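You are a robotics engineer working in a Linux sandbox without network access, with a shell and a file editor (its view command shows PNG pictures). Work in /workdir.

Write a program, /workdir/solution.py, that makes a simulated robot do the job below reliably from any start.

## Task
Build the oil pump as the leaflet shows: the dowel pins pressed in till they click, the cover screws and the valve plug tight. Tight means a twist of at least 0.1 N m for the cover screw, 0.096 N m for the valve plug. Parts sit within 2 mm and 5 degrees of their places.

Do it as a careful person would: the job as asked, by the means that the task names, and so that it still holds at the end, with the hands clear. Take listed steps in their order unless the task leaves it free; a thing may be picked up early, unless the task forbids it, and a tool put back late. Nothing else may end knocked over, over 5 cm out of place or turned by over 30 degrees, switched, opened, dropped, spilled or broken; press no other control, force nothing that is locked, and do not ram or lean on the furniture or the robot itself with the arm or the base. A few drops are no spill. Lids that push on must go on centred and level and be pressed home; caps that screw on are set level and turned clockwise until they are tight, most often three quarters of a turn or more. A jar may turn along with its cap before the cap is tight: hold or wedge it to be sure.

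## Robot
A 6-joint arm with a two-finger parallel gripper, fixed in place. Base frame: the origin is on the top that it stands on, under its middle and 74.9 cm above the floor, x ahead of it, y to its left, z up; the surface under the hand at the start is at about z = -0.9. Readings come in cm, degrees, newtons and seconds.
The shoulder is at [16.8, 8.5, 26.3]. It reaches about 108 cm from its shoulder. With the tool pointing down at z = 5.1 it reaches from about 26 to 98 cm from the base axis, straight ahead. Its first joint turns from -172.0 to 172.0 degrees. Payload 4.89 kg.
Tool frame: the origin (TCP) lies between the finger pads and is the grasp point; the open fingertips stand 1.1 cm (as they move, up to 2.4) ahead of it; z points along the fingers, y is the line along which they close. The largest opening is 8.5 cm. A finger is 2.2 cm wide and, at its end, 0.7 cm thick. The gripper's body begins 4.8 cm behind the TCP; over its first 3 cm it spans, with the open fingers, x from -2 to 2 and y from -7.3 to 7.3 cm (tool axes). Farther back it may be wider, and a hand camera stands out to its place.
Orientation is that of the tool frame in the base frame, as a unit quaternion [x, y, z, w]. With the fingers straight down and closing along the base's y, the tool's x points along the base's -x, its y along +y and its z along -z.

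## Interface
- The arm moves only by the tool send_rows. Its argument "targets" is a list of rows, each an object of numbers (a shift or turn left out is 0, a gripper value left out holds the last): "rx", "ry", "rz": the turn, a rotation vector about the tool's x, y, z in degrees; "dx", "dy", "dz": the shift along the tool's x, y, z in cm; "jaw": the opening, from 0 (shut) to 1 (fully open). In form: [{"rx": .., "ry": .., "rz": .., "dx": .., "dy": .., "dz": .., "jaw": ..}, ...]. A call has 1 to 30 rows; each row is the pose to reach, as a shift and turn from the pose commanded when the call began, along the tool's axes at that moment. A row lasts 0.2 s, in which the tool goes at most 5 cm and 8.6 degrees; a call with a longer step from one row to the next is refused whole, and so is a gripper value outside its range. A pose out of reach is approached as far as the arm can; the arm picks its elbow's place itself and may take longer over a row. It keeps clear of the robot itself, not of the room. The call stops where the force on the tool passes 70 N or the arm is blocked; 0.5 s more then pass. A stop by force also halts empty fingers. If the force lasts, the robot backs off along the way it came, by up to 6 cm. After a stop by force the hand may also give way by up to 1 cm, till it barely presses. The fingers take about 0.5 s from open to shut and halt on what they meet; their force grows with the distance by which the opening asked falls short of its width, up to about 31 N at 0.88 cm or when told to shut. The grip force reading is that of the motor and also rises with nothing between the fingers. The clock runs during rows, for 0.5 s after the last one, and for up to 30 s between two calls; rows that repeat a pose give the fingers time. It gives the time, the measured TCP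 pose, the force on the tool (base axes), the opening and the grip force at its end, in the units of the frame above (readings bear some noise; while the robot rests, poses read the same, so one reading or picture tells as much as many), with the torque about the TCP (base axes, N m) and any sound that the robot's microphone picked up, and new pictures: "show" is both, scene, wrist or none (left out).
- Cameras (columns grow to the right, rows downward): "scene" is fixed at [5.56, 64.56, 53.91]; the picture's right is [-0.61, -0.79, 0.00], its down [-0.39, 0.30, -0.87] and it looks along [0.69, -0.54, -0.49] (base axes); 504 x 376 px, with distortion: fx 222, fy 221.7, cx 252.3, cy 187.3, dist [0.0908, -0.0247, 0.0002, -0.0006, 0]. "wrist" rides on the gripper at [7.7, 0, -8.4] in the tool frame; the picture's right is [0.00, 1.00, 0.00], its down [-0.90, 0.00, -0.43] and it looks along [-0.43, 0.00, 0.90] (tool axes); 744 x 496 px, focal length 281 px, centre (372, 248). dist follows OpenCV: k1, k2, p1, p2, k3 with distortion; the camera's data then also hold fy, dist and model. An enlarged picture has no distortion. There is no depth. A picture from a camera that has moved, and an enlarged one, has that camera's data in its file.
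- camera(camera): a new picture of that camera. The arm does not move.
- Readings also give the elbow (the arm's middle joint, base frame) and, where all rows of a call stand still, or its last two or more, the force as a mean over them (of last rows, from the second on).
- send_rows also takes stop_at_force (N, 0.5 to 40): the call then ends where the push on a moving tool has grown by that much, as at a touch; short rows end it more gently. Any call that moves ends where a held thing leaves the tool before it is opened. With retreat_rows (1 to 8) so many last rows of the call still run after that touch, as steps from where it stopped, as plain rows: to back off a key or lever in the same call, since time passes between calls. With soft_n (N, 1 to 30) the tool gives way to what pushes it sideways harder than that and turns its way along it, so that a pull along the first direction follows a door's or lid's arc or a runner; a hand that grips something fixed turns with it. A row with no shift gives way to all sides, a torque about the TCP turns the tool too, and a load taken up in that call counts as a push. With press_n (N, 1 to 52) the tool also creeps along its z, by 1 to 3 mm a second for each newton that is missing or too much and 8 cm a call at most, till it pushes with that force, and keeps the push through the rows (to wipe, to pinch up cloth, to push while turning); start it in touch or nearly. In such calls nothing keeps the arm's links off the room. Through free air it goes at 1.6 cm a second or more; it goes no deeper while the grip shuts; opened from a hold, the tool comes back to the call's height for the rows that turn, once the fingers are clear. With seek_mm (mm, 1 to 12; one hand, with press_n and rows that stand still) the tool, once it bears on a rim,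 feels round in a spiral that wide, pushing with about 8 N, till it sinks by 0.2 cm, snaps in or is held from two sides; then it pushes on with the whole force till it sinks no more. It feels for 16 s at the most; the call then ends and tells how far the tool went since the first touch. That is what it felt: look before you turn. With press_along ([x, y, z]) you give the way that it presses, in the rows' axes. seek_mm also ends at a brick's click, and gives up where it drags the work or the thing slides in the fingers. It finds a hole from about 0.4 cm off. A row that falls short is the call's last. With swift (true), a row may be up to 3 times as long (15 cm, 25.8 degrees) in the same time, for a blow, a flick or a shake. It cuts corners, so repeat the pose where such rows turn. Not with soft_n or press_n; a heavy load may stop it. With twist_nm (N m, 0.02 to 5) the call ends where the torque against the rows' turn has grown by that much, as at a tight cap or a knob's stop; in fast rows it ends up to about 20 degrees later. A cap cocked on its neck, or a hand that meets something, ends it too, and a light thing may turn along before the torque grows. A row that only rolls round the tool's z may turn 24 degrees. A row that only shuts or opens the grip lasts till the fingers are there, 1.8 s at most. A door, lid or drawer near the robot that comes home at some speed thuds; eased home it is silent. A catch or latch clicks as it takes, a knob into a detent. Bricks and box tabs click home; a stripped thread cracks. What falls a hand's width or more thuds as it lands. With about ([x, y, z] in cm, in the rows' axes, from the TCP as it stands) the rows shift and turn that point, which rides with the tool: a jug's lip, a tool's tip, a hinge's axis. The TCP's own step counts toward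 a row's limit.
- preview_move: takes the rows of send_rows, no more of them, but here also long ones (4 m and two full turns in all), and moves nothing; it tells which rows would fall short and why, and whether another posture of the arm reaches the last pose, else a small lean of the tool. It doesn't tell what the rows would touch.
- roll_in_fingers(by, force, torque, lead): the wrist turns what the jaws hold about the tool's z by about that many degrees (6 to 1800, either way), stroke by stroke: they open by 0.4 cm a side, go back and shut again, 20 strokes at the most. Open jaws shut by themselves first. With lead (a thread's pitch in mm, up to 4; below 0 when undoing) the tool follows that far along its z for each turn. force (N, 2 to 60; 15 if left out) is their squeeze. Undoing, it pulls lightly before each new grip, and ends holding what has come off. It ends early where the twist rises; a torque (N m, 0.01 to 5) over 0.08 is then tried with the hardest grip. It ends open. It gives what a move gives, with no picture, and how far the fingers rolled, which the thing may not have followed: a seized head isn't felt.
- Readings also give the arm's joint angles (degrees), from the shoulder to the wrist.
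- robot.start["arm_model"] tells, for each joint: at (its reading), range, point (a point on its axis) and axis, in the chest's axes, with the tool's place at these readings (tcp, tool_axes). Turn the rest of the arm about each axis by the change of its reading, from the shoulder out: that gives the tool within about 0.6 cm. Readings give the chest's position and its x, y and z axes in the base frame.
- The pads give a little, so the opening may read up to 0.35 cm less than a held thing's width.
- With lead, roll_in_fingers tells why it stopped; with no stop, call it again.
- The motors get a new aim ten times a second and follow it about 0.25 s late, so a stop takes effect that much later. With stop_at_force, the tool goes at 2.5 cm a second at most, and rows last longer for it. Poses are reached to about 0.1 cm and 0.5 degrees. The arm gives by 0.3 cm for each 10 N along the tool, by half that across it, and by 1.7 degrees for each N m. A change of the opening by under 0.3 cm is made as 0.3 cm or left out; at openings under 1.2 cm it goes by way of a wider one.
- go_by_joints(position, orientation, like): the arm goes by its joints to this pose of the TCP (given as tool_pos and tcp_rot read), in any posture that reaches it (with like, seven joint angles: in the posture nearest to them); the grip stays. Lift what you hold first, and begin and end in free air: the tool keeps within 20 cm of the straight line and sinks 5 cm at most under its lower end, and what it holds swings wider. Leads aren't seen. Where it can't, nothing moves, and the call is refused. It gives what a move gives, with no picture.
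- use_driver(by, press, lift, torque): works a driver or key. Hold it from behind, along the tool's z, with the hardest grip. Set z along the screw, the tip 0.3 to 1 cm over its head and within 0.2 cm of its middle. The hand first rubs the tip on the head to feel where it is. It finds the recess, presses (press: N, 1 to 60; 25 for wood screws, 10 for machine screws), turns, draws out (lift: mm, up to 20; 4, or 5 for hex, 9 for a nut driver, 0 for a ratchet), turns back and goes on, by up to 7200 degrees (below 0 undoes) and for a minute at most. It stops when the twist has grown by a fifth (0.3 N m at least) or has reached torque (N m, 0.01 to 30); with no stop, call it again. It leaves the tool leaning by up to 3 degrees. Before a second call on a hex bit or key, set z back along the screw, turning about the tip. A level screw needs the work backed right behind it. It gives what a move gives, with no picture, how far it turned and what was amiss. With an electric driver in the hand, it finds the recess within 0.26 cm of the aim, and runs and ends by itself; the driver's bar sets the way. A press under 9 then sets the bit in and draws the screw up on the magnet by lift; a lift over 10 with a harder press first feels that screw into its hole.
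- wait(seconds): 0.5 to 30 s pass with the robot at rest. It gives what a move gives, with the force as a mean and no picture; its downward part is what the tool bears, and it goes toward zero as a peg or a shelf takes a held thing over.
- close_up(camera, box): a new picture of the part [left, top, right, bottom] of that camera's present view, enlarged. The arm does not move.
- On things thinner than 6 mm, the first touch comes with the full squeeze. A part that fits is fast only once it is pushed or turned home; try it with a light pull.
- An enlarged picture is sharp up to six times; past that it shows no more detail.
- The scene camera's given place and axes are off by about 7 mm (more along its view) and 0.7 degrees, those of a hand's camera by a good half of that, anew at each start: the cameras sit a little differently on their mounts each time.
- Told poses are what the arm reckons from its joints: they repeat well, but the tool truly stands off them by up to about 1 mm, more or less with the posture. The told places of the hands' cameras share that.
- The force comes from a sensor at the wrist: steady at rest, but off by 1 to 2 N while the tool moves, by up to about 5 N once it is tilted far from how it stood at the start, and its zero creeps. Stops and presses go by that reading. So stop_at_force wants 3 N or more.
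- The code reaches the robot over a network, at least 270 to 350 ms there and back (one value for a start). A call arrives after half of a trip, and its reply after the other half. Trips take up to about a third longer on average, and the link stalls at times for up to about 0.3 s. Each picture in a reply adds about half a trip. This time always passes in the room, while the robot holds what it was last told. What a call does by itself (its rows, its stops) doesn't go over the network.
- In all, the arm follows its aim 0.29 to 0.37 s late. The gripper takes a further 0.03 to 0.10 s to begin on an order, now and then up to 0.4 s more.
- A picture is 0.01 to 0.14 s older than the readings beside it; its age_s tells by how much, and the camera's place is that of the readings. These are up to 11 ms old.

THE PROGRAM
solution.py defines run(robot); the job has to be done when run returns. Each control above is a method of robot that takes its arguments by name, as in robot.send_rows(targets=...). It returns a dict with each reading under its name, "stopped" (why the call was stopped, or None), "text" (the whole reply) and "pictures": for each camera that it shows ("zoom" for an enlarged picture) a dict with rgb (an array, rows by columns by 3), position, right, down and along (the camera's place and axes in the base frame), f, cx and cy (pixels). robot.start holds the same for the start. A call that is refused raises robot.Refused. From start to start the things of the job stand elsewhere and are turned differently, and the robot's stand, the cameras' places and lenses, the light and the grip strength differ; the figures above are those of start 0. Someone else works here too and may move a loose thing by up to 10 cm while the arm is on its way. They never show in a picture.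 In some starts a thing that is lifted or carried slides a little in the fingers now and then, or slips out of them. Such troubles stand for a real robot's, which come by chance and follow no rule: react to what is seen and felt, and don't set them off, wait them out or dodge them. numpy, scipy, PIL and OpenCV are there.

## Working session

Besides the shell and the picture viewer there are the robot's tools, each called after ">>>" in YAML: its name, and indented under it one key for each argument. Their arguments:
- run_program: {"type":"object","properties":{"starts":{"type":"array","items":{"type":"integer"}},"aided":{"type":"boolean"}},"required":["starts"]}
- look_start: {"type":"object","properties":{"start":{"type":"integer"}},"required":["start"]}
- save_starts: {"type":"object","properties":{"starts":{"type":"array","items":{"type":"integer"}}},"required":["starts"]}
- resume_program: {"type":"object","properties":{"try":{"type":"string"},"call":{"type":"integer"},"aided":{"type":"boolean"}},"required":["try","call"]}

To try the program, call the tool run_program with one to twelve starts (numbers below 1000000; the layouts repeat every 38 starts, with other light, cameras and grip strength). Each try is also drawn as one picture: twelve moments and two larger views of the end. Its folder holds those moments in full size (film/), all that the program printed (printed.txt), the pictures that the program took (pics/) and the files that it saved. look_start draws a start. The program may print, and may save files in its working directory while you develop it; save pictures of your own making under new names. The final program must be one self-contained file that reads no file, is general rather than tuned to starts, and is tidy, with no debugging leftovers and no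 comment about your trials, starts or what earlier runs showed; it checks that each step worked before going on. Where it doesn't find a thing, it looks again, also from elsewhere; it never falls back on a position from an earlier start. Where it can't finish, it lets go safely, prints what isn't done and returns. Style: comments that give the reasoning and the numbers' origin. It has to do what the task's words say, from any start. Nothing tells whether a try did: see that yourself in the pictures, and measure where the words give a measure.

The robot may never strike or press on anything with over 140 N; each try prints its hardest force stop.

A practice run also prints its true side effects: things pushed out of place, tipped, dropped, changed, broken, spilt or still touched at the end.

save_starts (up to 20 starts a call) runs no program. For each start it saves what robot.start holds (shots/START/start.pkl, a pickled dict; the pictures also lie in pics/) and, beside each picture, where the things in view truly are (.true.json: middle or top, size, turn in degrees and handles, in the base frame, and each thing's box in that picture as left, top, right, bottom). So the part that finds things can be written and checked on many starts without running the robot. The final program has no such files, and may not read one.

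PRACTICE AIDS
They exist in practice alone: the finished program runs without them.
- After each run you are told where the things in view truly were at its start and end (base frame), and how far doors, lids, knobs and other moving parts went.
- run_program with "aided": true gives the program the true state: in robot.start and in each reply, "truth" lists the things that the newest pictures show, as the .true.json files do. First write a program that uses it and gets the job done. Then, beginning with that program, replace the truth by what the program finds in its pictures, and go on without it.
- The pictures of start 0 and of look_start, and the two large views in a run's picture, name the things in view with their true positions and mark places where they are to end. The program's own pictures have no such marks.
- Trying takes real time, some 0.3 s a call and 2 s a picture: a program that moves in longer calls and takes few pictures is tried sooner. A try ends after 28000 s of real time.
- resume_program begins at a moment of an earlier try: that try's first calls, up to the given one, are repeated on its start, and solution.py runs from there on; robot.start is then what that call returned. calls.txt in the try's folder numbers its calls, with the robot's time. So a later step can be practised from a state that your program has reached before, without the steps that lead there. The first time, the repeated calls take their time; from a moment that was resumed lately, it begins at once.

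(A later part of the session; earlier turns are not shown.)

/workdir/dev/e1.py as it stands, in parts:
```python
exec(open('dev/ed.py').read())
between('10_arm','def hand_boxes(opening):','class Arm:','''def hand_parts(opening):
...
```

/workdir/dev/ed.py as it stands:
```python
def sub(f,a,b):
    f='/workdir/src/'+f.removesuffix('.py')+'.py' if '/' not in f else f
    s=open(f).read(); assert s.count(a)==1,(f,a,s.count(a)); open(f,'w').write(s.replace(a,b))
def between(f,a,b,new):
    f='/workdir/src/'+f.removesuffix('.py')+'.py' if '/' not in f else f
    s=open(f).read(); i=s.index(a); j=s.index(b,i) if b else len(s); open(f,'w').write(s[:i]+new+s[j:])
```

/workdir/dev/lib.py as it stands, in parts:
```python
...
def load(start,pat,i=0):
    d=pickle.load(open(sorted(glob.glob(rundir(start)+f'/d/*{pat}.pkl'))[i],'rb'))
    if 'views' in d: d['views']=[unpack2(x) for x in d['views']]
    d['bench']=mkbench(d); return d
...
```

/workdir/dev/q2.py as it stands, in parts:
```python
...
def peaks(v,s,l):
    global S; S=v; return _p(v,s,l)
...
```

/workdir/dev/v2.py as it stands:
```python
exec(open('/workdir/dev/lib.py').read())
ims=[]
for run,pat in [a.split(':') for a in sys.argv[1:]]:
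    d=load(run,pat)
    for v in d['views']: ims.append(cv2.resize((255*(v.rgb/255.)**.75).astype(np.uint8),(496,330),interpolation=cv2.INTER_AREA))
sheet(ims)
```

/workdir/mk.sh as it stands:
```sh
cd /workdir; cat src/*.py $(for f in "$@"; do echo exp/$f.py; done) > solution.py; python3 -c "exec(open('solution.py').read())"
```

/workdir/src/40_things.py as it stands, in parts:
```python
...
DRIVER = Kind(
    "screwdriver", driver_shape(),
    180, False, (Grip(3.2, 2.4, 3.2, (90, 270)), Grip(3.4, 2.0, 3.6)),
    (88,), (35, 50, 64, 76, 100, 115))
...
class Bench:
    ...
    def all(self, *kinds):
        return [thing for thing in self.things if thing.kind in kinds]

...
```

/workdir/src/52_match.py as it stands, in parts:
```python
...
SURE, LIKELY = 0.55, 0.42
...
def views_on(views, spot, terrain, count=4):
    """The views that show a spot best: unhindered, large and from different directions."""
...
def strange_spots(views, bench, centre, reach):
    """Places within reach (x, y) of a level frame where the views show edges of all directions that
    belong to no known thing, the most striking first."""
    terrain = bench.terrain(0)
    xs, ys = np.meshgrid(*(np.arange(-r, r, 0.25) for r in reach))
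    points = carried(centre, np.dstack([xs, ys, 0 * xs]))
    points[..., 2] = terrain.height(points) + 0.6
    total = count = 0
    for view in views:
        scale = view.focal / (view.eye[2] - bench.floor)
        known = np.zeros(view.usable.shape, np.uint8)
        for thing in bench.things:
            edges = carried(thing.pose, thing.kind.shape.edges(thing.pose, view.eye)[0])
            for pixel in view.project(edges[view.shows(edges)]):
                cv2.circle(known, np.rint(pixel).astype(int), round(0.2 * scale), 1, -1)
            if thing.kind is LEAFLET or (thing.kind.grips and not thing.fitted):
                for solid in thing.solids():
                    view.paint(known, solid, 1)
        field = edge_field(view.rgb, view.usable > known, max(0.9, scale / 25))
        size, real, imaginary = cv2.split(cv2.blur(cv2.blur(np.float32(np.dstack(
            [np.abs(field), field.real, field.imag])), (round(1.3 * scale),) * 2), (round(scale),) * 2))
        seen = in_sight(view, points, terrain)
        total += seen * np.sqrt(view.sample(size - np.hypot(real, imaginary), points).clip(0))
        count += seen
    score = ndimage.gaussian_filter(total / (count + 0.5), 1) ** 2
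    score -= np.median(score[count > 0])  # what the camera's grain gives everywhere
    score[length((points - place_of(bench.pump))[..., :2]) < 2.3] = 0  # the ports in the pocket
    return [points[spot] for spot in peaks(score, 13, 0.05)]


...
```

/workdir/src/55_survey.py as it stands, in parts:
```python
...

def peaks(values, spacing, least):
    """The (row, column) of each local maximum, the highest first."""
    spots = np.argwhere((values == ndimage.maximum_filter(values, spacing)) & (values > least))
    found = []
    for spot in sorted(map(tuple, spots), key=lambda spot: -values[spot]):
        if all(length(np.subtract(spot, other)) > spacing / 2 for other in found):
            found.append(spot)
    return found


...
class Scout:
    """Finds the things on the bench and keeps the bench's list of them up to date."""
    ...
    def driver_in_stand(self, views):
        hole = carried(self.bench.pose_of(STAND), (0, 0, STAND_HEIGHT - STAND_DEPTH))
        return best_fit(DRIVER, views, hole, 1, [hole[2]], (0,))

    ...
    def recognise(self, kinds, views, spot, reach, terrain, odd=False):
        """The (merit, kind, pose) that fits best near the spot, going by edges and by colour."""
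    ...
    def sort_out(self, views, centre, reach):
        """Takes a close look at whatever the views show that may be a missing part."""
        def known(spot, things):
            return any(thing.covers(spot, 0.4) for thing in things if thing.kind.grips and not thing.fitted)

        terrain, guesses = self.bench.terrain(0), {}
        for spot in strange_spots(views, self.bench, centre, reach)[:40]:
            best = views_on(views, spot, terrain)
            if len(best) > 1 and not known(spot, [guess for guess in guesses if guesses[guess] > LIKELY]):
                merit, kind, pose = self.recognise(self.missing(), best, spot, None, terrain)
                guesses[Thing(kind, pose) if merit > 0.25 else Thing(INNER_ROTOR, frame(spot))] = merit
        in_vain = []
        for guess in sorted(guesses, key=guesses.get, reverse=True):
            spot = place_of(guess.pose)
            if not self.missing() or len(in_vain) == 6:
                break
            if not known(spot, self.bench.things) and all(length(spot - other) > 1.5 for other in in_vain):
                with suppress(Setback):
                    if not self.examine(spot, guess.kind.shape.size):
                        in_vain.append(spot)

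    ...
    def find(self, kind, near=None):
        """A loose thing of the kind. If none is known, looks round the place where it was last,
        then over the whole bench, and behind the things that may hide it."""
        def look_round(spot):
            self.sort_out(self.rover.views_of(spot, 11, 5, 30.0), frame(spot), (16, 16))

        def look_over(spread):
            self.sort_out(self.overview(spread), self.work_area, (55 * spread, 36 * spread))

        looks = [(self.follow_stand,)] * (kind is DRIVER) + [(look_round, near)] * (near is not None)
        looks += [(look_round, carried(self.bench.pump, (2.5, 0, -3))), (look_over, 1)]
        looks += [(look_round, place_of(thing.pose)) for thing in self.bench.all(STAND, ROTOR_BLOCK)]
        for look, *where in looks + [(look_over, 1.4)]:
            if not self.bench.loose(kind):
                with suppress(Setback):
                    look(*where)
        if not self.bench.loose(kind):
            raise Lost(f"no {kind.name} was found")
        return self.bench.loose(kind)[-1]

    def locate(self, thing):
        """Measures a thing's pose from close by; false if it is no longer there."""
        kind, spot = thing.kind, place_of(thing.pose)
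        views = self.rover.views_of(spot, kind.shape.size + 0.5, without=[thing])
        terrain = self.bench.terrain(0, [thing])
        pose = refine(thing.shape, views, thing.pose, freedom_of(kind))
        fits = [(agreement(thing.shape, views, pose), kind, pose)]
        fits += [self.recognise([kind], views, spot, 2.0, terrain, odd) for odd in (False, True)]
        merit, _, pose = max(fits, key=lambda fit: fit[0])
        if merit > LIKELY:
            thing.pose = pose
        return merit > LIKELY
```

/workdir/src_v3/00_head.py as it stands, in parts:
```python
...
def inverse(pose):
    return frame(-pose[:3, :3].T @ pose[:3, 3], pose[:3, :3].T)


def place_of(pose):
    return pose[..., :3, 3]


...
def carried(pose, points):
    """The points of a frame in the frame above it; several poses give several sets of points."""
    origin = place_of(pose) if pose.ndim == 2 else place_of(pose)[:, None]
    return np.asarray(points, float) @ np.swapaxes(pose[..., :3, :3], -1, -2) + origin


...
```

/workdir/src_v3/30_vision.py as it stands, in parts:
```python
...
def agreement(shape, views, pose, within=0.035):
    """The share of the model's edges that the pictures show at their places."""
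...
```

View /workdir/pics/m.png

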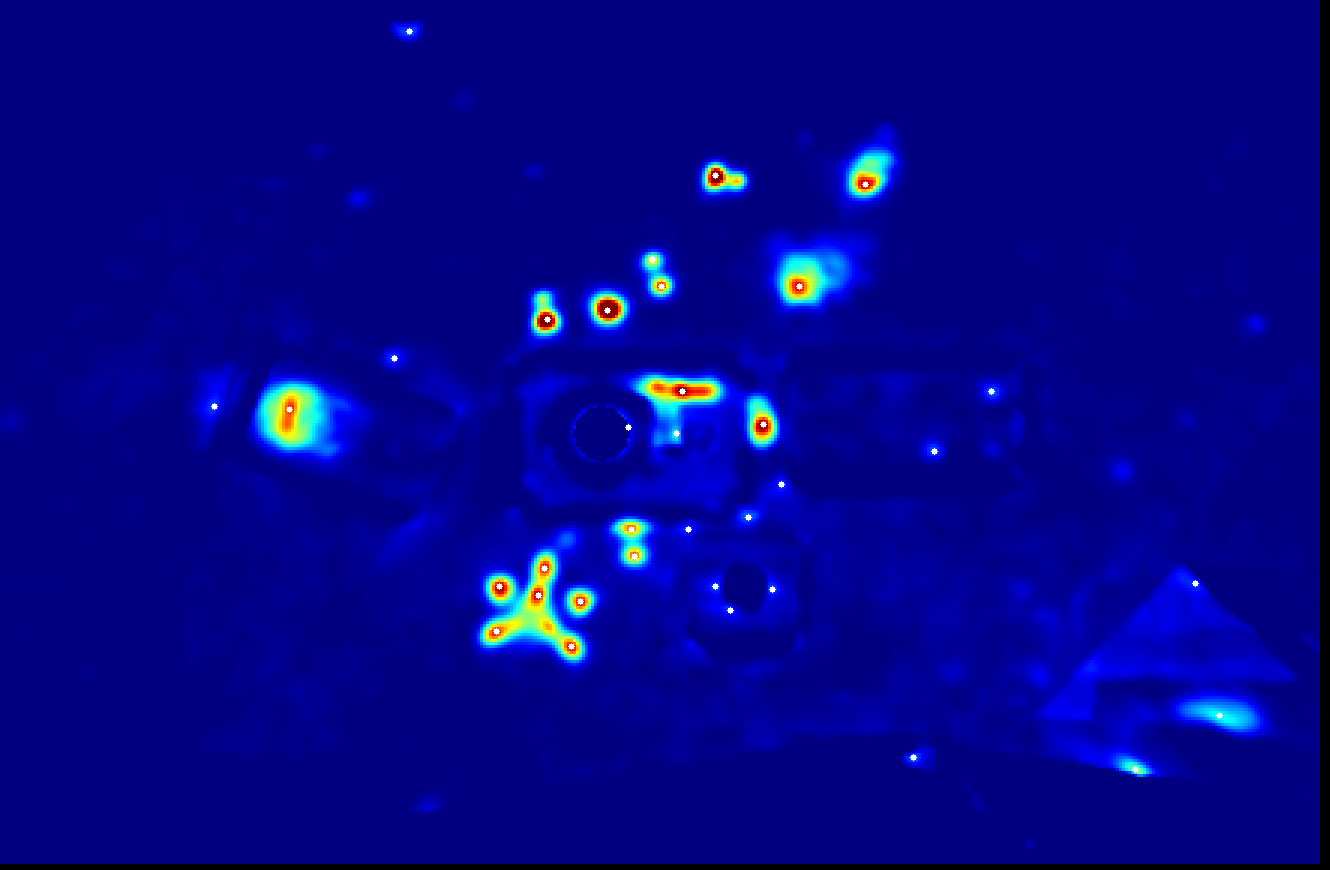

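```bash
cd /workdir && rm -rf src_v4 && cp -r src src_v4 && cat > /tmp/e.py <<'E'
exec(open('dev/ed.py').read())
sub('55_survey','''def peaks(values, spacing, least):
    """The (row, column) of each local maximum, the highest first."""
    spots = np.argwhere((values == ndimage.maximum_filter(values, spacing)) & (values > least))
''','''def peaks(values, spacing, least, ridge=np.inf):
    """The (row, column) of each local maximum over least, the highest first. A ridge may be several
    peaks that have run together, so there places are given all over it."""
    summits = (values == ndimage.maximum_filter(values, spacing)) & (values > least)
    spots = np.argwhere(summits | (values > ridge))
''')
sub('52_match','peaks(score, 13, 0.05)]','peaks(score, 13, 0.05, 0.11)]')
sub('55_survey','''        for spot in strange_spots(views, self.bench, centre, reach)[:40]:
            best = views_on(views, spot, terrain)
            if len(best) > 1 and not known(spot, [guess for guess in guesses if guesses[guess] > LIKELY]):
''','''        for spot in strange_spots(views, self.bench, centre, reach):
            if len(guesses) == 40 or known(spot, [guess for guess in guesses if guesses[guess] > LIKELY]):
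                continue
            if len(best := views_on(views, spot, terrain)) > 1:
''')
sub('55_survey','''        for look, *where in looks + [(look_over, 1.4)]:''','''        for look, *where in looks + [(look_over, spread) for spread in (1.4, 0.7, 1.2)]:''')
E
python3 /tmp/e.py
cat > dev/q3.py <<'E'
exec(open('/workdir/dev/lib.py').read())
class R: pass
for a in sys.argv[1:]:
    run,pat=a.split(':')
    d=load(run,pat); b=d['bench']; r=R(); r.bench=b; s=Scout(r); s.bench_tint=d['tint']; t=time.time(); out=[]
    old=s.recognise
    def rec(*a,**k):
        x=old(*a,**k); out.append((round(x[0],2),x[1].name,carried(inverse(b.pump),place_of(x[2])).round(1).tolist())); return x
    s.recognise=rec; s.examine=lambda *a:False
    s.sort_out(d['views'],d['centre'],d['reach'])
    print(a,len(out),round(time.time()-t),[(float(m),k,p) for m,k,p in sorted(out,reverse=True) if m>.25])
E
python3 dev/q3.py 042_start426:0091_sort 042_start426:0778_sort 042_start426:0844_sort; grep -n -B12 -A8 "locate screwdriver False" runs/041_start431/log.txt | cut -c1-200; grep -n -A22 "sort_out (55" runs/042_start399/log.txt | grep -v preview| cut -c1-160 | head -50
```

```text
042_start426:0091_sort 28 27 [(0.77, 'relief spring', [0.6, -10.4, -5.0]), (0.64, 'valve plug', [22.2, -21.6, -5.0]), (0.64, 'outer rotor', [-24.8, -1.5, -2.0]), (0.64, 'dowel pin', [2.6, 9.1, -5.6]), (0.63, 'cover', [-5.7, 15.0, -6.0]), (0.6, 'outer rotor', [-24.8, -1.5, -2.1]), (0.6, 'dowel pin', [4.7, -13.4, -5.7]), (0.59, 'inner rotor', [16.8, -12.6, -3.1]), (0.54, 'cover screw', [10.4, -21.4, -5.6]), (0.49, 'dowel pin', [7.7, -3.6, -4.8]), (0.48, 'relief plunger', [4.7, -3.5, -4.2]), (0.48, 'cover', [0.3, -0.0, -0.6]), (0.42, 'cover screw', [13.1, -1.3, -5.7]), (0.38, 'cover screw', [-4.6, -10.3, -5.6]), (0.36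, 'cover screw', [-4.7, -10.4, -5.5]), (0.34, 'dowel pin', [6.3, -3.4, -5.0]), (0.32, 'dowel pin', [6.7, 6.7, -5.8]), (0.32, 'dowel pin', [5.8, 1.2, -2.2])]
042_start426:0778_sort 4 0 [(0.49, 'relief plunger', [4.6, -3.5, -4.2])]
042_start426:0844_sort 15 2 [(0.46, 'relief plunger', [4.7, -3.5, -4.2]), (0.26, 'relief plunger', [4.9, -3.5, -4.2])]
146-[663 1218]    mark [ 0.01 -0.01 -0.04] 0.64
147-[665 1271]    ! 783.0 None [-3.12 -2.2   9.44] t178.4 h5 y-172.8 F[0.1, 0.0, -1.8] Tz0.01 o3.08 
148-[670 1276]    in hand [-0.01  0.   -0.04] [-0. -0.  0.] 0.82 3.08
149-[670 1276]    mark [-0.   -0.02 -0.03] 0.62
150-[672 1332]    ! 785.0 None [-3.22 -2.12  8.77] t177.0 h7 y-170.6 F[-0.2, -0.2, -1.4] Tz-0.01 o3.08 
151-[677 1337]    in hand [ 0.14 -0.03 -0.48] [0. 1. 1.] 0.86 3.08
152-[677 1337]    mark [ 0.02 -0.03 -0.03] 0.61
153-[679 1340]    in hand [-0.05 -0.02  0.03] [-0.  0. -1.] 0.83 3.08
154-[679 1340]    mark [-0.    0.   -0.03] 0.60
155-[692 1359]    in hand [-0.01  0.03  0.02] [ 0. -0.  1.] 0.74 3.08
156-[692 1359]    mark [0.   0.01 0.02] 0.58
157-[694 1368]    feel False [ 0.02  0.03 -0.15] F[-0.2, -0.3, -1.1] Tz0.0 o3.08 
158:[706 1382]  locate screwdriver False 0.17 [12.91 18.89 -0.53] t0.1 h23 y-172.8 moved 0.00
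159-[724 1403]  locate screwdriver True 0.76 [12.79 18.99 -0.4 ] t1.6 h93 y-171.7 moved 0.05
160-[726 1403]  grasp w3.2 open4.7 lean0 tilt2 cam0.0 tipmid [0.  0.  1.4]
161-[730 1412]    hover [-0.09 -0.03 -0.1 ] 0.72
162-[737 1425]    in hand [-0.03  0.    0.  ] [ 0.  0. -0.] 0.80 3.15
163-[737 1425]    mark [ 0.03 -0.04  0.03] 0.59
164-[739 1460]    ! 16.0 the twist has grown [-3.09 -2.24  9.29] t179.0 h100 y-73.9 F[0.0, 0.7, 0.3] Tz-0.01 o3.15 
165-[744 1468]    in hand [-0.01 -0.04  0.06] [-0.  0.  1.] 0.73 3.15
166-[744 1468]    mark [ 0.   -0.02 -0.  ] 0.70
3:[91 96] sort_out (55, 36) ['outer rotor', 'inner rotor', 'dowel pin', 'cover', 'cover screw', 'relief plunger', 'relief spring', 'valve plug']
4-[100 138]  examine [30.1  7.6 -5. ] [(0.83, 'relief spring')] [30.09  7.59 -4.99] t0.1 h-166 y50.2
5-[109 150]  examine [-0.2 13.1 -6. ] [(0.8, 'cover')] [-0.15 13.05 -5.96] t0.2 h180 y-126.7
6-[118 161]  examine [-21.3  13.3  -2.1] [(0.82, 'outer rotor')] [-21.22  13.23  -1.98] t0.1 h159 y64.0
7-[127 174]  examine [ 13.4 -20.3  -4.9] [(0.77, 'valve plug')] [ 13.41 -20.31  -4.92] t0.1 h-149 y91.3
8-[136 184]  examine [  8.1 -13.2  -3. ] [(0.75, 'inner rotor')] [  8.06 -13.21  -3.05] t0.1 h-8 y71.0
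9-[145 196]  examine [ 7.3 -7.2 -5.6] [(0.41, 'dowel pin'), (0.41, 'dowel pin')] NOTHING
10-[154 208]  examine [11.8 -2.1 -4.9] [(0.79, 'dowel pin')] [11.73 -2.15 -4.85] t90.1 h155 y-64.9
11-[163 220]  examine [  6.4 -21.9  -5.6] [(0.66, 'cover screw')] [  6.41 -21.96  -5.61] t80.9 h72 y70.1
12-[172 230]  examine [ 13.8 -12.1  -5.6] [(0.71, 'cover screw')] [ 13.72 -12.14  -5.62] t80.9 h-93 y-89.4
13-[181 240]  examine [ 0.3  0.  -0.6] [(0.27, 'dowel pin'), (0.24, 'dowel pin')] NOTHING
14-[190 251]  examine [38.   8.4 -5. ] [(0.87, 'relief plunger')] [37.88  8.4  -4.95] t0.3 h-93 y50.2
15-[199 263]  examine [ 7.6 -3.6 -4.8] [(0.01, 'dowel pin'), (0.0, 'dowel pin')] NOTHING
16-[208 275]  examine [12.3 11.4 -5.7] [(0.71, 'cover screw')] [12.28 11.43 -5.59] t81.3 h-158 y-160.0
17-[217 288]  examine [-49.7   2.5   5.6] [(0.0, 'dowel pin'), (0.0, 'dowel pin')] NOTHING
18-[226 300]  examine [32.5 -3.5 -3.7] [(0.0, 'dowel pin'), (0.0, 'dowel pin')] NOTHING
```

```bash
cd /workdir && python3 dev/v2.py 041_start431:0706_locate 042_start399:0145_examine 041_start431:0724_locate; grep -n -E "dowel" runs/042_start399/log.txt | cut -c1-160 | sed -n 8,30p; cat dev/v3.py
```

```text
27:[243 315]  examine [-44.5 -11.5   5.6] [(0.0, 'dowel pin'), (0.27, 'dowel pin')] NOTHING
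28:[243 315]   still missing ['dowel pin']
51:[324 438] STEP dowel pin 1
52:[333 447]  locate dowel pin True 0.84 [11.74 -2.16 -4.8 ] t90.6 h155 y-25.8 moved 0.05
58:[359 488]  seated dowel pin 0.84 [3.28 1.51 0.61] t1.6 h-165 y-0.0
61:[383 518]  seated dowel pin 0.85 [3.3  1.5  0.04] t0.5 h178 y0.0
62:[383 518] STEP dowel pin 2
63:[398 537] sort_out (16, 16) ['dowel pin']
64:[407 549]  examine [ 7.2 -7.5 -5.6] [(0.89, 'dowel pin')] [ 7.17 -7.54 -5.6 ] t89.9 h174 y179.0
66:[416 560]  locate dowel pin True 0.86 [ 7.18 -7.54 -5.62] t90.9 h174 y-7.2 moved 0.02
69:[421 570] SETBACK the dowel pin is no longer seen in its place
70:[422 572] STEP dowel pin 2
71:[432 583]  locate dowel pin False 0.07 [ 7.18 -7.54 -5.62] t90.9 h174 y-7.2 moved 0.00
72:[447 600] sort_out (16, 16) ['dowel pin']
73:[456 611]  examine [  2.3 -14.4  -5.6] [(0.87, 'dowel pin')] [  2.3  -14.39  -5.64] t90.1 h174 y-20.8
75:[465 621]  locate dowel pin True 0.92 [  2.3  -14.37  -5.65] t90.2 h174 y-9.5 moved 0.02
81:[491 663]  seated dowel pin 0.62 [-3.29  1.53  0.79] t1.2 h-165 y0.0
84:[516 695]  seated dowel pin 0.81 [-3.28  1.52  0.11] t1.2 h74 y-0.0
exec(open('/workdir/dev/lib.py').read())
ims=[]
for run,pat in [a.split(':') for a in sys.argv[2:]]:
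    d=load(run,pat); k=KINDS[d['kind']]; sh=k.shape.above(d['lowest']) if 'lowest' in d else k.shape
    for v in d['views']: ims.append(crop(v,sh,d['pose'],float(sys.argv[1])))
sheet(ims)
```

View /workdir/pics/m.png

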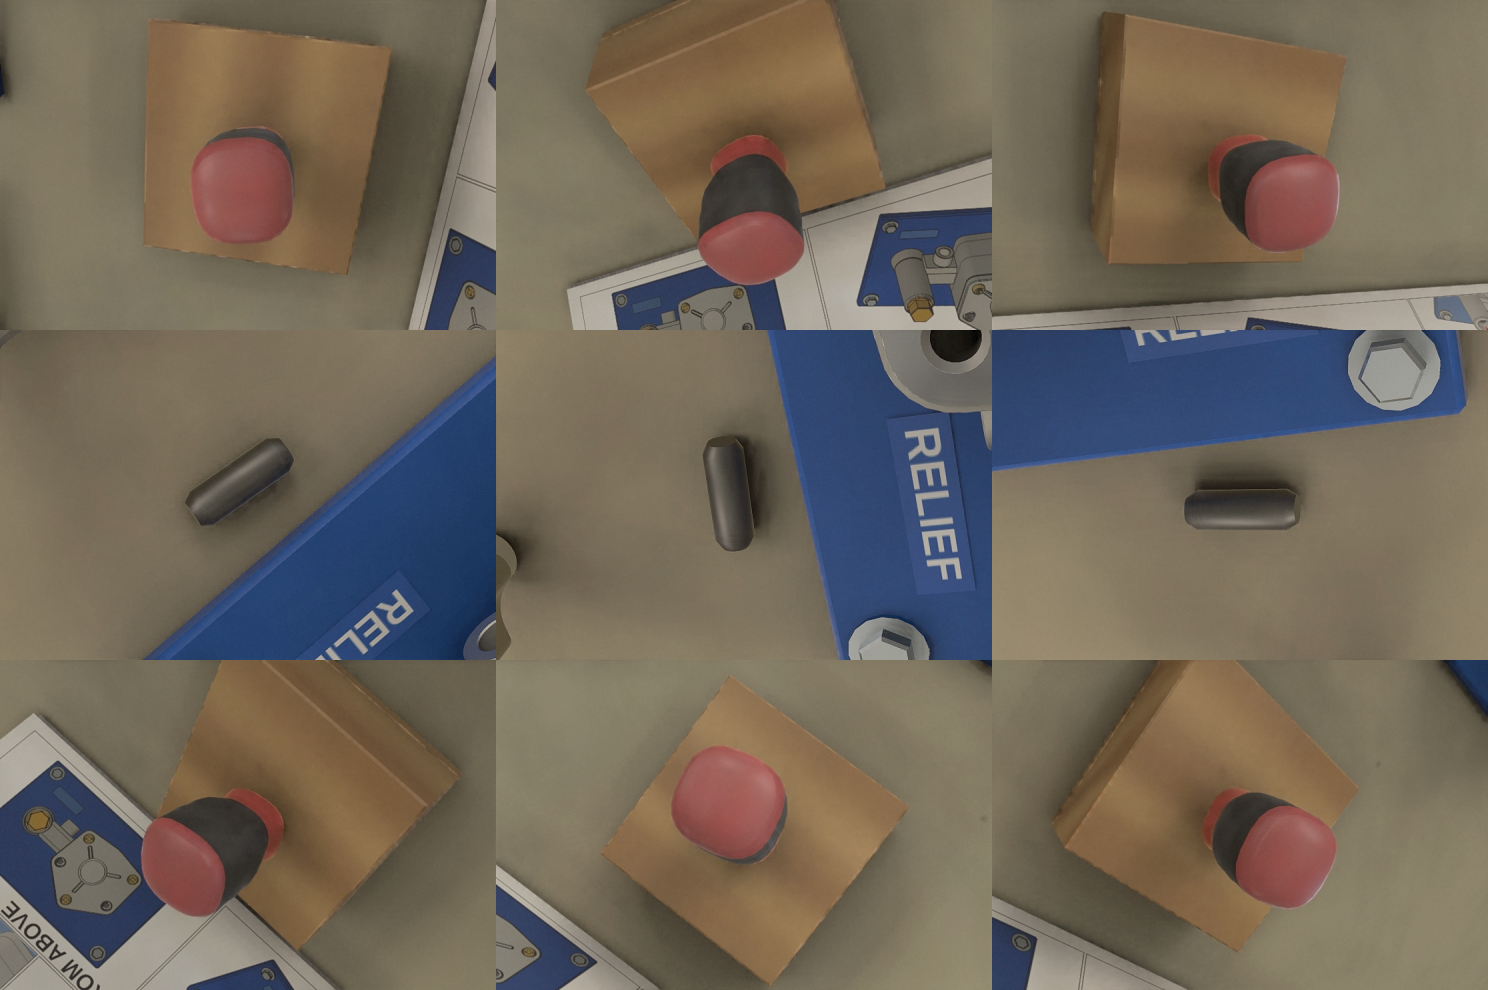

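```bash
cd /workdir && cat > /tmp/e.py <<'E'
exec(open('dev/ed.py').read())
sub('55_survey','''        fits = [(agreement(thing.shape, views, pose), kind, pose)]
        fits += [self.recognise([kind], views, spot, 2.0, terrain, odd) for odd in (False, True)]
        merit, _, pose = max(fits, key=lambda fit: fit[0])
''','''        fits = [(agreement(thing.shape, views, pose), pose)]
        fits += [self.recognise([kind], views, spot, 2.0, terrain, odd) for odd in (False, True)]
        if kind is DRIVER:
            fits.append(self.driver_in_stand(views))
        merit, *_, pose = max(fits, key=lambda fit: fit[0])
''')
E
python3 /tmp/e.py; cat > /tmp/t.py <<'E'
exec(open('/workdir/dev/lib.py').read())
class R: pass
d=load('041_start431','0706_locate'); b=d['bench']; r=R(); r.bench=b; s=Scout(r); s.bench_tint=d['tint']
r.views_of=lambda *a,**k:d['views']
print(s.locate(b.all(DRIVER)[0]), s.driver_in_stand(d['views'])[0])
d2=load('041_start431','locate',2); print(d2['kind'],s.driver_in_stand(d2['views'])[0])
E
python3 /tmp/t.py; bash mk.sh dbg dbg2; rm -rf runs/03*/pics runs/040*/pics runs/041*/pics
```

```text
True 0.6667221163493959
dowel pin 0.0
```

>>> run_program:
  starts: [402,403,404,408,410,411,412,413,415,416,443,447]

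```text
start 402: the program ran to its end; ended at 2251 s after 1225 calls; force stops 0; side effects: none; picture: runs/043_start402/film.png
truly, at the start (base frame, cm): outer rotor middle [50.5, -64.1, 3.5], turned 108.0 degrees; inner rotor middle [57.2, -38.3, 2.3], turned -134.0 degrees; pump cover middle [30.5, -44.2, 0.9], turned -82.0 degrees; relief plunger middle [37.4, -37.7, 0.5], turned -158.0 degrees; relief spring middle [49.3, -1.5, 0.5], turned 73.0 degrees; dowel pin middle [43.6, -35.8, 0.6], turned -176.0 degrees; dowel pin middle [63.8, -36.6, -0.1], turned -72.0 degrees; cover screw middle [36.4, -9.8, -0.1], turned 169.0 degrees; cover screw middle [28.8, -35.0, -0.1], turned 103.0 degrees; cover screw middle [32.1, 1.7, -0.1], turned 84.0 degrees; valve plug middle [57.9, -30.3, 0.5], turned -14.0 degrees; stubby screwdriver middle [32.1, -26.8, 5.1], turned 176.0 degrees; screwdriver stand middle [32.5, -26.8, 1.6], turned 81.0 degrees; screw block middle [45.9, -16.9, 0.3], turned 91.0 degrees; leaflet middle [10.3, -36.3, 12.7], turned 78.0 degrees
truly, at the end (base frame, cm): pump cover middle [44.8, -42.2, 6.9], turned 91.0 degrees; cover screw middle [47.6, -39.0, 5.5], turned -3.0 degrees; valve plug middle [45.3, -34.1, 6.5], turned -29.0 degrees; stubby screwdriver middle [32.8, -26.9, 5.1], turned -3.0 degrees; rotor block middle [50.6, -60.3, 0.9], turned 88.0 degrees; screwdriver stand middle [32.5, -26.8, 1.6], turned 81.0 degrees; screw block middle [45.9, -16.9, 0.3], turned 91.0 degrees; leaflet middle [10.3, -36.3, 12.7], turned 78.0 degrees
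dowel pin 2: the jaws did not close on the dowel pin
dowel pin 2: a move ended early: stopped in row 5: the held thing left the tool; the commanded pose is now the measured one
The pump is built.

start 403: the program ran to its end; ended at 1799 s after 885 calls; force stops 0; side effects: none; picture: runs/043_start403/film.png
truly, at the start (base frame, cm): outer rotor middle [81.2, -26.1, 3.2], turned 156.0 degrees; inner rotor middle [88.8, -20.7, 2.0], turned 110.0 degrees; pump cover middle [60.3, -26.5, 0.6], turned 26.0 degrees; relief plunger middle [59.8, -6.1, 0.9], turned -52.0 degrees; relief spring middle [63.6, 12.6, 0.2], turned -139.0 degrees; dowel pin middle [60.7, 14.7, -0.5], turned -65.0 degrees; dowel pin middle [73.9, 1.9, -0.5], turned -36.0 degrees; cover screw middle [38.9, 0.7, -0.5], turned -158.0 degrees; cover screw middle [55.0, 19.9, -0.5], turned 135.0 degrees; cover screw middle [36.1, 20.6, -0.5], turned 64.0 degrees; valve plug middle [72.6, 5.5, 0.2], turned 109.0 degrees; stubby screwdriver middle [49.2, -15.4, 4.8], turned -171.0 degrees; screwdriver stand middle [49.5, -15.4, 1.2], turned 94.0 degrees; leaflet middle [41.4, -38.6, 12.4], turned 137.0 degrees; screw block middle [50.2, 10.2, 0.0], turned 130.0 degrees; rotor block middle [78.4, -23.5, 0.6], turned 136.0 degrees
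truly, at the end (base frame, cm): pump cover middle [65.3, -10.2, 6.6], turned 130.0 degrees; dowel pin middle [66.7, -13.2, 5.2], turned -116.0 degrees; dowel pin middle [62.5, -8.2, 5.3], turned 178.0 degrees; cover screw middle [69.4, -10.7, 5.1], turned 8.0 degrees; cover screw middle [62.8, -12.2, 5.1], turned -150.0 degrees; cover screw middle [65.4, -6.0, 5.1], turned 28.0 degrees; valve plug middle [60.5, -3.6, 6.2], turned -110.0 degrees; stubby screwdriver middle [49.1, -15.3, 4.8], turned -169.0 degrees; screwdriver stand middle [49.4, -15.2, 1.2], turned 94.0 degrees; screw block middle [50.2, 10.2, 0.0], turned 130.0 degrees; rotor block middle [78.4, -23.5, 0.6], turned 136.0 degrees
The pump is built.

start 404: the program ran to its end; ended at 1795 s after 851 calls; force stops 0; side effects: none; picture: runs/043_start404/film.png
truly, at the start (base frame, cm): outer rotor middle [70.5, -17.6, 3.4], turned 137.0 degrees; inner rotor middle [65.8, 2.3, 2.2], turned -10.0 degrees; pump cover middle [58.9, -29.1, 0.8], turned -140.0 degrees; relief plunger middle [56.3, 9.7, 0.3], turned -130.0 degrees; relief spring middle [27.3, 23.4, 0.4], turned -130.0 degrees; dowel pin middle [72.3, 7.8, -0.3], turned 0.0 degrees; dowel pin middle [50.3, 14.0, -0.3], turned 6.0 degrees; cover screw middle [52.1, 22.9, -0.3], turned 101.0 degrees; cover screw middle [40.7, 2.9, -0.3], turned -156.0 degrees; cover screw middle [60.1, 16.5, -0.3], turned 130.0 degrees; valve plug middle [43.6, 24.8, 0.4], turned 77.0 degrees; stubby screwdriver middle [39.2, -11.4, 5.0], turned -124.0 degrees; screwdriver stand middle [39.4, -11.1, 1.4], turned 142.0 degrees; screw block middle [38.7, 15.9, 0.2], turned 134.0 degrees; leaflet middle [28.5, -29.8, 12.6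], turned 128.0 degrees; rotor block middle [68.7, -14.2, 0.8], turned 117.0 degrees
truly, at the end (base frame, cm): pump cover middle [55.1, -3.5, 6.8], turned 134.0 degrees; dowel pin middle [52.1, -1.7, 5.6], turned 121.0 degrees; dowel pin middle [56.7, -6.4, 5.5], turned -106.0 degrees; cover screw middle [54.9, 0.7, 5.3], turned 65.0 degrees; cover screw middle [59.2, -3.8, 5.3], turned -53.0 degrees; cover screw middle [52.8, -5.6, 5.3], turned -52.0 degrees; valve plug middle [49.9, 2.8, 6.4], turned 74.0 degrees; stubby screwdriver middle [39.2, -11.3, 5.0], turned -125.0 degrees; rotor block middle [68.7, -14.2, 0.8], turned 117.0 degrees; screwdriver stand middle [39.4, -11.1, 1.4], turned 142.0 degrees; screw block middle [38.7, 15.9, 0.2], turned 134.0 degrees
The pump is built.

start 408: the program ran to its end; ended at 1900 s after 896 calls; force stops 0; side effects: none; picture: runs/043_start408/film.png
truly, at the start (base frame, cm): inner rotor middle [38.5, -23.8, 2.0], turned -118.0 degrees; pump cover middle [42.9, 0.9, 0.6], turned 135.0 degrees; relief plunger middle [73.3, -31.6, 0.1], turned 34.0 degrees; relief spring middle [45.2, -32.3, 0.2], turned -163.0 degrees; dowel pin middle [54.6, -2.5, -0.5], turned -67.0 degrees; dowel pin middle [48.5, -15.4, 0.3], turned -135.0 degrees; cover screw middle [73.3, -53.2, -0.5], turned 2.0 degrees; cover screw middle [41.7, -29.8, -0.5], turned -41.0 degrees; valve plug middle [80.4, -20.0, 0.2], turned -172.0 degrees; stubby screwdriver middle [63.8, -15.6, 4.7], turned 26.0 degrees; screwdriver stand middle [63.5, -15.7, 1.2], turned -69.0 degrees; leaflet middle [66.0, 7.9, 12.4], turned -43.0 degrees; rotor block middle [34.8, -13.1, 0.6], turned -36.0 degrees; screw block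 middle [66.9, -38.9, 0.0], turned -38.0 degrees
truly, at the end (base frame, cm): pump cover middle [48.1, -22.0, 6.6], turned -38.0 degrees; dowel pin middle [46.0, -19.3, 5.3], turned 106.0 degrees; dowel pin middle [51.2, -23.3, 5.3], turned -3.0 degrees; cover screw middle [43.9, -22.3, 5.1], turned -160.0 degrees; cover screw middle [50.0, -19.5, 5.1], turned -12.0 degrees; cover screw middle [48.8, -26.1, 5.1], turned -161.0 degrees; valve plug middle [54.0, -27.5, 6.2], turned -158.0 degrees; stubby screwdriver middle [63.8, -15.6, 4.7], turned 25.0 degrees; rotor block middle [34.8, -13.1, 0.6], turned -36.0 degrees; screwdriver stand middle [63.5, -15.7, 1.2], turned -69.0 degrees; screw block middle [66.9, -38.9, 0.0], turned -38.0 degrees; leaflet middle [66.0, 7.9, 12.4], turned -43.0 degrees
the cover: the cover is no longer seen in its place
The pump is built.

start 410: the program ran to its end; ended at 1976 s after 924 calls; force stops 0; side effects: none; picture: runs/043_start410/film.png
truly, at the start (base frame, cm): inner rotor middle [50.6, -6.5, 2.0], turned 54.0 degrees; pump cover middle [61.3, -25.1, 0.6], turned -49.0 degrees; relief plunger middle [63.6, 8.4, 0.2], turned 82.0 degrees; cover screw middle [66.6, 6.6, -0.4], turned 123.0 degrees; cover screw middle [58.1, 15.4, -0.4], turned -40.0 degrees; cover screw middle [64.4, 20.8, -0.4], turned 109.0 degrees; valve plug middle [53.5, -9.8, 0.2], turned 15.0 degrees; leaflet middle [30.3, -21.7, 12.4], turned 138.0 degrees
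truly, at the end (base frame, cm): pump cover middle [63.8, -6.4, 6.6], turned 131.0 degrees; dowel pin middle [65.2, -9.5, 5.3], turned -108.0 degrees; dowel pin middle [61.0, -4.6, 5.3], turned 125.0 degrees; cover screw middle [61.3, -8.5, 5.2], turned -67.0 degrees; cover screw middle [63.8, -2.3, 5.2], turned 41.0 degrees; cover screw middle [67.9, -7.0, 5.2], turned -41.0 degrees; valve plug middle [58.9, 0.1, 6.2], turned 11.0 degrees; rotor block middle [80.9, -5.3, 0.6], turned 123.0 degrees; stubby screwdriver middle [39.5, -4.5, 4.8], turned -134.0 degrees; screw block middle [48.5, 13.8, 0.0], turned 131.0 degrees; screwdriver stand middle [39.8, -4.2, 1.3], turned 131.0 degrees; leaflet middle [30.3, -21.7, 12.4], turned 138.0 degrees
The pump is built.

start 411: the program ran to its end; ended at 2064 s after 931 calls; force stops 0; side effects: none; picture: runs/043_start411/film.png
truly, at the start (base frame, cm): outer rotor middle [81.6, -7.3, 3.2], turned 144.0 degrees; inner rotor middle [54.3, -4.7, 2.0], turned 98.0 degrees; pump cover middle [64.3, -12.0, 0.5], turned -18.0 degrees; relief plunger middle [48.4, -10.6, 0.1], turned 149.0 degrees; relief spring middle [62.2, 24.8, 0.1], turned 0.0 degrees; dowel pin middle [67.0, 12.3, -0.5], turned -100.0 degrees; dowel pin middle [55.8, -8.9, -0.5], turned -70.0 degrees; cover screw middle [29.9, 8.3, -0.5], turned -133.0 degrees; cover screw middle [47.4, 6.6, -0.5], turned -89.0 degrees; cover screw middle [53.5, 26.4, -0.5], turned 132.0 degrees; valve plug middle [65.7, 17.3, 0.1], turned -51.0 degrees; stubby screwdriver middle [36.6, 3.1, 4.7], turned -134.0 degrees; screw block middle [44.3, 18.7, -0.1], turned 140.0 degrees; screwdriver stand middle [36.9, 3.3, 1.2], turned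 131.0 degrees
truly, at the end (base frame, cm): pump cover middle [62.8, 1.3, 6.5], turned 140.0 degrees; dowel pin middle [59.7, 2.7, 5.3], turned 140.0 degrees; dowel pin middle [64.7, -1.5, 5.3], turned -145.0 degrees; cover screw middle [66.9, 1.4, 5.1], turned -20.0 degrees; cover screw middle [60.7, -1.2, 5.1], turned -123.0 degrees; cover screw middle [62.1, 5.4, 5.1], turned 60.0 degrees; valve plug middle [56.9, 6.9, 6.2], turned -40.0 degrees; rotor block middle [79.5, -4.1, 0.5], turned 124.0 degrees; stubby screwdriver middle [37.0, 3.7, 4.7], turned 47.0 degrees; screw block middle [44.3, 18.7, -0.1], turned 140.0 degrees; screwdriver stand middle [36.8, 3.4, 1.2], turned 131.0 degrees; leaflet middle [42.1, -26.9, 12.3], turned 142.0 degrees
The pump is built.

start 412: the program ran to its end; ended at 1984 s after 969 calls; force stops 0; side effects: none; picture: runs/043_start412/film.png
truly, at the start (base frame, cm): outer rotor middle [73.4, -22.7, 3.7], turned -178.0 degrees; inner rotor middle [59.3, -49.0, 2.5], turned -46.0 degrees; pump cover middle [51.4, -38.1, 1.1], turned 101.0 degrees; relief plunger middle [42.5, -46.3, 0.6], turned -163.0 degrees; dowel pin middle [40.5, -41.8, 0.0], turned -43.0 degrees; dowel pin middle [46.4, -19.1, 0.0], turned 72.0 degrees; cover screw middle [40.0, -18.2, 0.0], turned 67.0 degrees; cover screw middle [47.5, -12.7, 0.0], turned 105.0 degrees; valve plug middle [40.5, -37.1, 0.7], turned 77.0 degrees; stubby screwdriver middle [27.7, -39.4, 5.2], turned -115.0 degrees; screwdriver stand middle [27.8, -39.1, 1.7], turned 150.0 degrees; screw block middle [24.0, -22.7, 0.5], turned 174.0 degrees; leaflet middle [48.7, -65.6, 12.9], turned 165.0 degrees
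truly, at the end (base frame, cm): pump cover middle [49.0, -26.8, 7.1], turned 174.0 degrees; dowel pin middle [52.1, -28.0, 5.8], turned 51.0 degrees; dowel pin middle [45.6, -27.4, 5.8], turned 159.0 degrees; cover screw middle [46.1, -23.7, 5.6], turned -118.0 degrees; cover screw middle [48.6, -29.9, 5.6], turned -154.0 degrees; cover screw middle [52.3, -24.3, 5.6], turned 34.0 degrees; valve plug middle [41.0, -25.4, 6.7], turned -126.0 degrees; screwdriver stand middle [27.8, -39.1, 1.7], turned 150.0 degrees; rotor block middle [69.8, -21.5, 1.1], turned 162.0 degrees; screw block middle [24.0, -22.7, 0.5], turned 174.0 degrees; leaflet middle [48.7, -65.6, 12.9], turned 165.0 degrees
setting cover screw 3: the jaws did not close on the cover screw
The pump is built.

start 413: the program ran to its end; ended at 2090 s after 1090 calls; force stops 0; side effects: none; picture: runs/043_start413/film.png
truly, at the start (base frame, cm): outer rotor middle [82.2, 49.5, 3.5], turned -161.0 degrees; inner rotor middle [58.0, 22.3, 2.3], turned 61.0 degrees; pump cover middle [79.8, 25.6, 0.9], turned 87.0 degrees; relief plunger middle [45.0, 59.5, 0.5], turned 105.0 degrees; relief spring middle [30.1, 27.1, 0.5], turned 1.0 degrees; dowel pin middle [53.7, 27.4, -0.1], turned 179.0 degrees; dowel pin middle [46.2, 43.8, 0.7], turned 33.0 degrees; cover screw middle [25.7, 56.6, -0.1], turned 81.0 degrees; cover screw middle [64.1, 56.4, -0.1], turned 11.0 degrees; cover screw middle [45.9, 55.8, -0.1], turned 69.0 degrees; valve plug middle [15.3, 53.8, 0.5], turned 129.0 degrees; screw block middle [32.4, 44.0, 0.3], turned 177.0 degrees; stubby screwdriver middle [38.5, 28.9, 5.1], turned -90.0 degrees; screwdriver stand middle [38.5, 29.3, 1.6], turned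 175.0 degrees
truly, at the end (base frame, cm): pump cover middle [57.5, 41.0, 6.9], turned 177.0 degrees; dowel pin middle [54.2, 40.2, 5.6], turned 79.0 degrees; cover screw middle [57.3, 37.8, 5.5], turned -161.0 degrees; cover screw middle [60.8, 43.6, 5.5], turned -85.0 degrees; cover screw middle [54.6, 43.9, 5.5], turned 101.0 degrees; valve plug middle [49.5, 42.0, 6.5], turned 117.0 degrees; stubby screwdriver middle [38.5, 29.1, 5.1], turned -90.0 degrees; rotor block middle [78.4, 49.5, 0.9], turned 179.0 degrees; screwdriver stand middle [38.5, 29.4, 1.6], turned 175.0 degrees; screw block middle [32.4, 44.0, 0.3], turned 177.0 degrees; leaflet middle [42.9, 5.5, 12.7], turned 171.0 degrees
tightening the cover screws: a move ended early: stopped in row 10: the held thing left the tool; the commanded pose is now the measured one
The pump is built.

start 415: the program ran to its end; ended at 1920 s after 905 calls; force stops 0; side effects: none; picture: runs/043_start415/film.png
truly, at the start (base frame, cm): outer rotor middle [85.6, -3.4, 4.0], turned 165.0 degrees; inner rotor middle [52.4, 2.5, 3.6], turned -95.0 degrees; pump cover middle [71.3, -16.4, 1.4], turned -79.0 degrees; relief plunger middle [42.9, 34.2, 1.0], turned -105.0 degrees; relief spring middle [31.3, 26.8, 1.0], turned 89.0 degrees; dowel pin middle [68.7, 0.0, 1.2], turned 148.0 degrees; dowel pin middle [57.8, -17.3, 0.4], turned 62.0 degrees; cover screw middle [50.6, -11.9, 0.4], turned 64.0 degrees; cover screw middle [27.0, 15.1, 0.4], turned 135.0 degrees; valve plug middle [42.2, 41.6, 1.0], turned 158.0 degrees; screw block middle [42.8, 18.7, 0.8], turned 140.0 degrees
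truly, at the end (base frame, cm): pump cover middle [61.0, 1.1, 7.4], turned 140.0 degrees; dowel pin middle [57.9, 2.5, 6.2], turned 28.0 degrees; dowel pin middle [62.9, -1.8, 6.1], turned -65.0 degrees; cover screw middle [58.9, -1.4, 6.0], turned -150.0 degrees; cover screw middle [60.4, 5.2, 6.0], turned 49.0 degrees; cover screw middle [65.2, 1.1, 6.0], turned 21.0 degrees; valve plug middle [55.2, 6.7, 7.0], turned 139.0 degrees; stubby screwdriver middle [39.7, -2.8, 5.6], turned -128.0 degrees; rotor block middle [82.4, -1.3, 1.4], turned 145.0 degrees; screw block middle [42.8, 18.7, 0.8], turned 140.0 degrees; screwdriver stand middle [39.9, -2.5, 2.1], turned 144.0 degrees; leaflet middle [49.4, -33.2, 13.2], turned 137.0 degrees
The pump is built.

start 416: the program ran to its end; ended at 2101 s after 1013 calls; force stops 0; side effects: none; picture: runs/043_start416/film.png
truly, at the start (base frame, cm): outer rotor middle [82.0, -9.7, 3.2], turned 117.0 degrees; inner rotor middle [87.3, 0.2, 2.0], turned -50.0 degrees; pump cover middle [71.8, -25.0, 0.6], turned -19.0 degrees; relief plunger middle [36.2, -1.8, 0.1], turned 11.0 degrees; relief spring middle [68.6, 11.1, 0.2], turned 13.0 degrees; dowel pin middle [51.8, -13.8, -0.5], turned 49.0 degrees; dowel pin middle [60.5, -21.1, -0.5], turned 114.0 degrees; cover screw middle [32.4, -8.0, -0.5], turned -139.0 degrees; cover screw middle [68.2, 5.1, -0.5], turned 120.0 degrees; cover screw middle [54.6, 24.1, -0.5], turned -41.0 degrees; valve plug middle [63.5, 1.0, 1.0], turned 17.0 degrees; leaflet middle [38.9, -36.4, 12.4], turned 124.0 degrees; stubby screwdriver middle [43.4, -10.0, 4.7], turned -125.0 degrees; screwdriver stand middle [43.6, -9.7, 1.2], turned 141.0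 degrees
truly, at the end (base frame, cm): pump cover middle [65.1, -9.4, 6.6], turned 134.0 degrees; dowel pin middle [62.2, -7.7, 5.2], turned 98.0 degrees; dowel pin middle [66.7, -12.4, 5.2], turned 88.0 degrees; cover screw middle [62.8, -11.7, 5.1], turned -87.0 degrees; cover screw middle [69.2, -9.7, 5.1], turned -78.0 degrees; cover screw middle [64.9, -5.3, 5.1], turned 95.0 degrees; valve plug middle [59.9, -3.2, 6.2], turned 14.0 degrees; rotor block middle [81.5, -5.9, 0.6], turned 97.0 degrees; stubby screwdriver middle [43.3, -9.9, 4.7], turned -125.0 degrees; screw block middle [48.6, 9.8, 0.0], turned 134.0 degrees; screwdriver stand middle [43.5, -9.6, 1.2], turned 141.0 degrees
the outer rotor: a move ended early: stopped in row 4: the held thing left the tool; the commanded pose is now the measured one
dowel pin 1: a move ended early: stopped in row 18: the held thing left the tool; the commanded pose is now the measured one
The pump is built.

start 443: the program ran to its end; ended at 2115 s after 985 calls; force stops 0; side effects: none; picture: runs/043_start443/film.png
truly, at the start (base frame, cm): outer rotor middle [31.6, -13.8, 3.3], turned 1.0 degrees; inner rotor middle [45.1, -15.8, 2.1], turned -159.0 degrees; pump cover middle [42.3, 2.8, 0.7], turned 161.0 degrees; relief plunger middle [52.0, 8.6, 0.3], turned 46.0 degrees; relief spring middle [56.5, -14.3, -0.2], turned -174.0 degrees; dowel pin middle [73.3, 10.3, -0.3], turned 33.0 degrees; dowel pin middle [91.3, 10.9, -0.3], turned -144.0 degrees; cover screw middle [78.5, -18.2, -0.3], turned -94.0 degrees; cover screw middle [62.2, -19.7, -0.3], turned -29.0 degrees; cover screw middle [59.2, -14.8, -0.3], turned -138.0 degrees; valve plug middle [90.9, 1.2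, 0.3], turned -123.0 degrees; stubby screwdriver middle [64.7, 12.2, 4.9], turned 81.0 degrees; screwdriver stand middle [64.6, 11.8, 1.4], turned -13.0 degrees; screw block middle [76.9, -5.0, 0.1], turned 6.0 degrees; rotor block middle [35.2, -15.0, 0.7], turned -19.0 degrees; leaflet middle [43.5, 29.2, 12.5], turned 11.0 degrees
truly, at the end (base frame, cm): pump cover middle [51.6, -6.1, 6.7], turned 6.0 degrees; dowel pin middle [48.3, -5.6, 5.4], turned 125.0 degrees; dowel pin middle [54.8, -4.9, 5.4], turned 74.0 degrees; cover screw middle [51.3, -3.0, 5.2], turned 92.0 degrees; cover screw middle [48.8, -9.2, 5.2], turned -124.0 degrees; cover screw middle [55.0, -8.6, 5.2], turned 31.0 degrees; valve plug middle [59.7, -5.8, 6.3], turned -114.0 degrees; stubby screwdriver middle [64.5, 12.3, 4.9], turned 83.0 degrees; screw block middle [76.9, -5.0, 0.1], turned 6.0 degrees; screwdriver stand middle [64.5, 11.9, 1.4], turned -13.0 degrees; rotor block middle [35.2, -15.0, 0.7], turned -19.0 degrees; leaflet middle [43.5, 29.2, 12.5], turned 11.0 degrees
The pump is built.

start 447: the program ran to its end; ended at 1060 s after 717 calls; force stops 0; side effects: none; picture: runs/043_start447/film.png
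truly, at the start (base frame, cm): outer rotor middle [63.8, -73.5, 3.6], turned 129.0 degrees; inner rotor middle [55.2, -53.0, 1.8], turned -102.0 degrees; pump cover middle [41.8, -66.0, 1.0], turned 69.0 degrees; relief plunger middle [38.0, -53.0, 0.5], turned -30.0 degrees; relief spring middle [36.9, -13.8, 0.6], turned -85.0 degrees; dowel pin middle [33.3, -57.8, -0.1], turned 144.0 degrees; dowel pin middle [58.2, -42.5, -0.1], turned -93.0 degrees; cover screw middle [29.4, -25.4, -0.1], turned 135.0 degrees; cover screw middle [61.6, -45.4, -0.1], turned 73.0 degrees; cover screw middle [37.9, -33.8, -0.1], turned 101.0 degrees; valve plug middle [54.1, -48.1, 1.4], turned -67.0 degrees; screw block middle [47.7, -24.9, 0.4], turned 95.0 degrees; stubby screwdriver middle [33.9, -43.6, 5.1], turned 169.0 degrees
truly, at the end (base frame, cm): outer rotor middle [49.1, -50.2, 4.3], turned 25.0 degrees; inner rotor middle [49.1, -49.9, 4.2], turned -171.0 degrees; pump cover middle [52.8, -60.4, 1.6], turned 112.0 degrees; relief plunger middle [38.0, -53.0, 0.5], turned -30.0 degrees; relief spring middle [36.9, -13.8, 0.6], turned -85.0 degrees; dowel pin middle [47.3, -47.1, 5.6], turned 110.0 degrees; dowel pin middle [48.0, -53.6, 5.7], turned -109.0 degrees; cover screw middle [29.4, -25.4, -0.1], turned 135.0 degrees; cover screw middle [37.9, -33.8, -0.1], turned 101.0 degrees; valve plug middle [54.1, -48.1, 1.4], turned -67.0 degrees; stubby screwdriver middle [33.9, -43.6, 5.1], turned 169.0 degrees; screwdriver stand middle [34.2, -43.6, 1.6], turned 74.0 degrees; rotor block middle [62.5, -69.9, 1.0], turned 109.0 degrees; screw block middle [47.7, -24.9, 0.4], turned 95.0 degrees; leaflet middle [15.6, -52.6, 12.8], turned 102.0 degrees
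the cover: a move ended early: stopped in row 9: the held thing left the tool; the commanded pose is now the measured one
the cover: the jaws did not close on the cover
the cover: the jaws did not close on the cover
the cover: the jaws did not close on the cover
the cover: the jaws did not close on the cover
the cover: the jaws did not close on the cover
the cover: the jaws did not close on the cover
the cover: the jaws did not close on the cover
the cover: the jaws did not close on the cover
the cover: the jaws did not close on the cover
Stopped, as the cover did not work out. Not done: the cover, setting cover screw 1, setting cover screw 2, setting cover screw 3, tightening the cover screws, the relief plunger, the relief spring, the valve plug.
```

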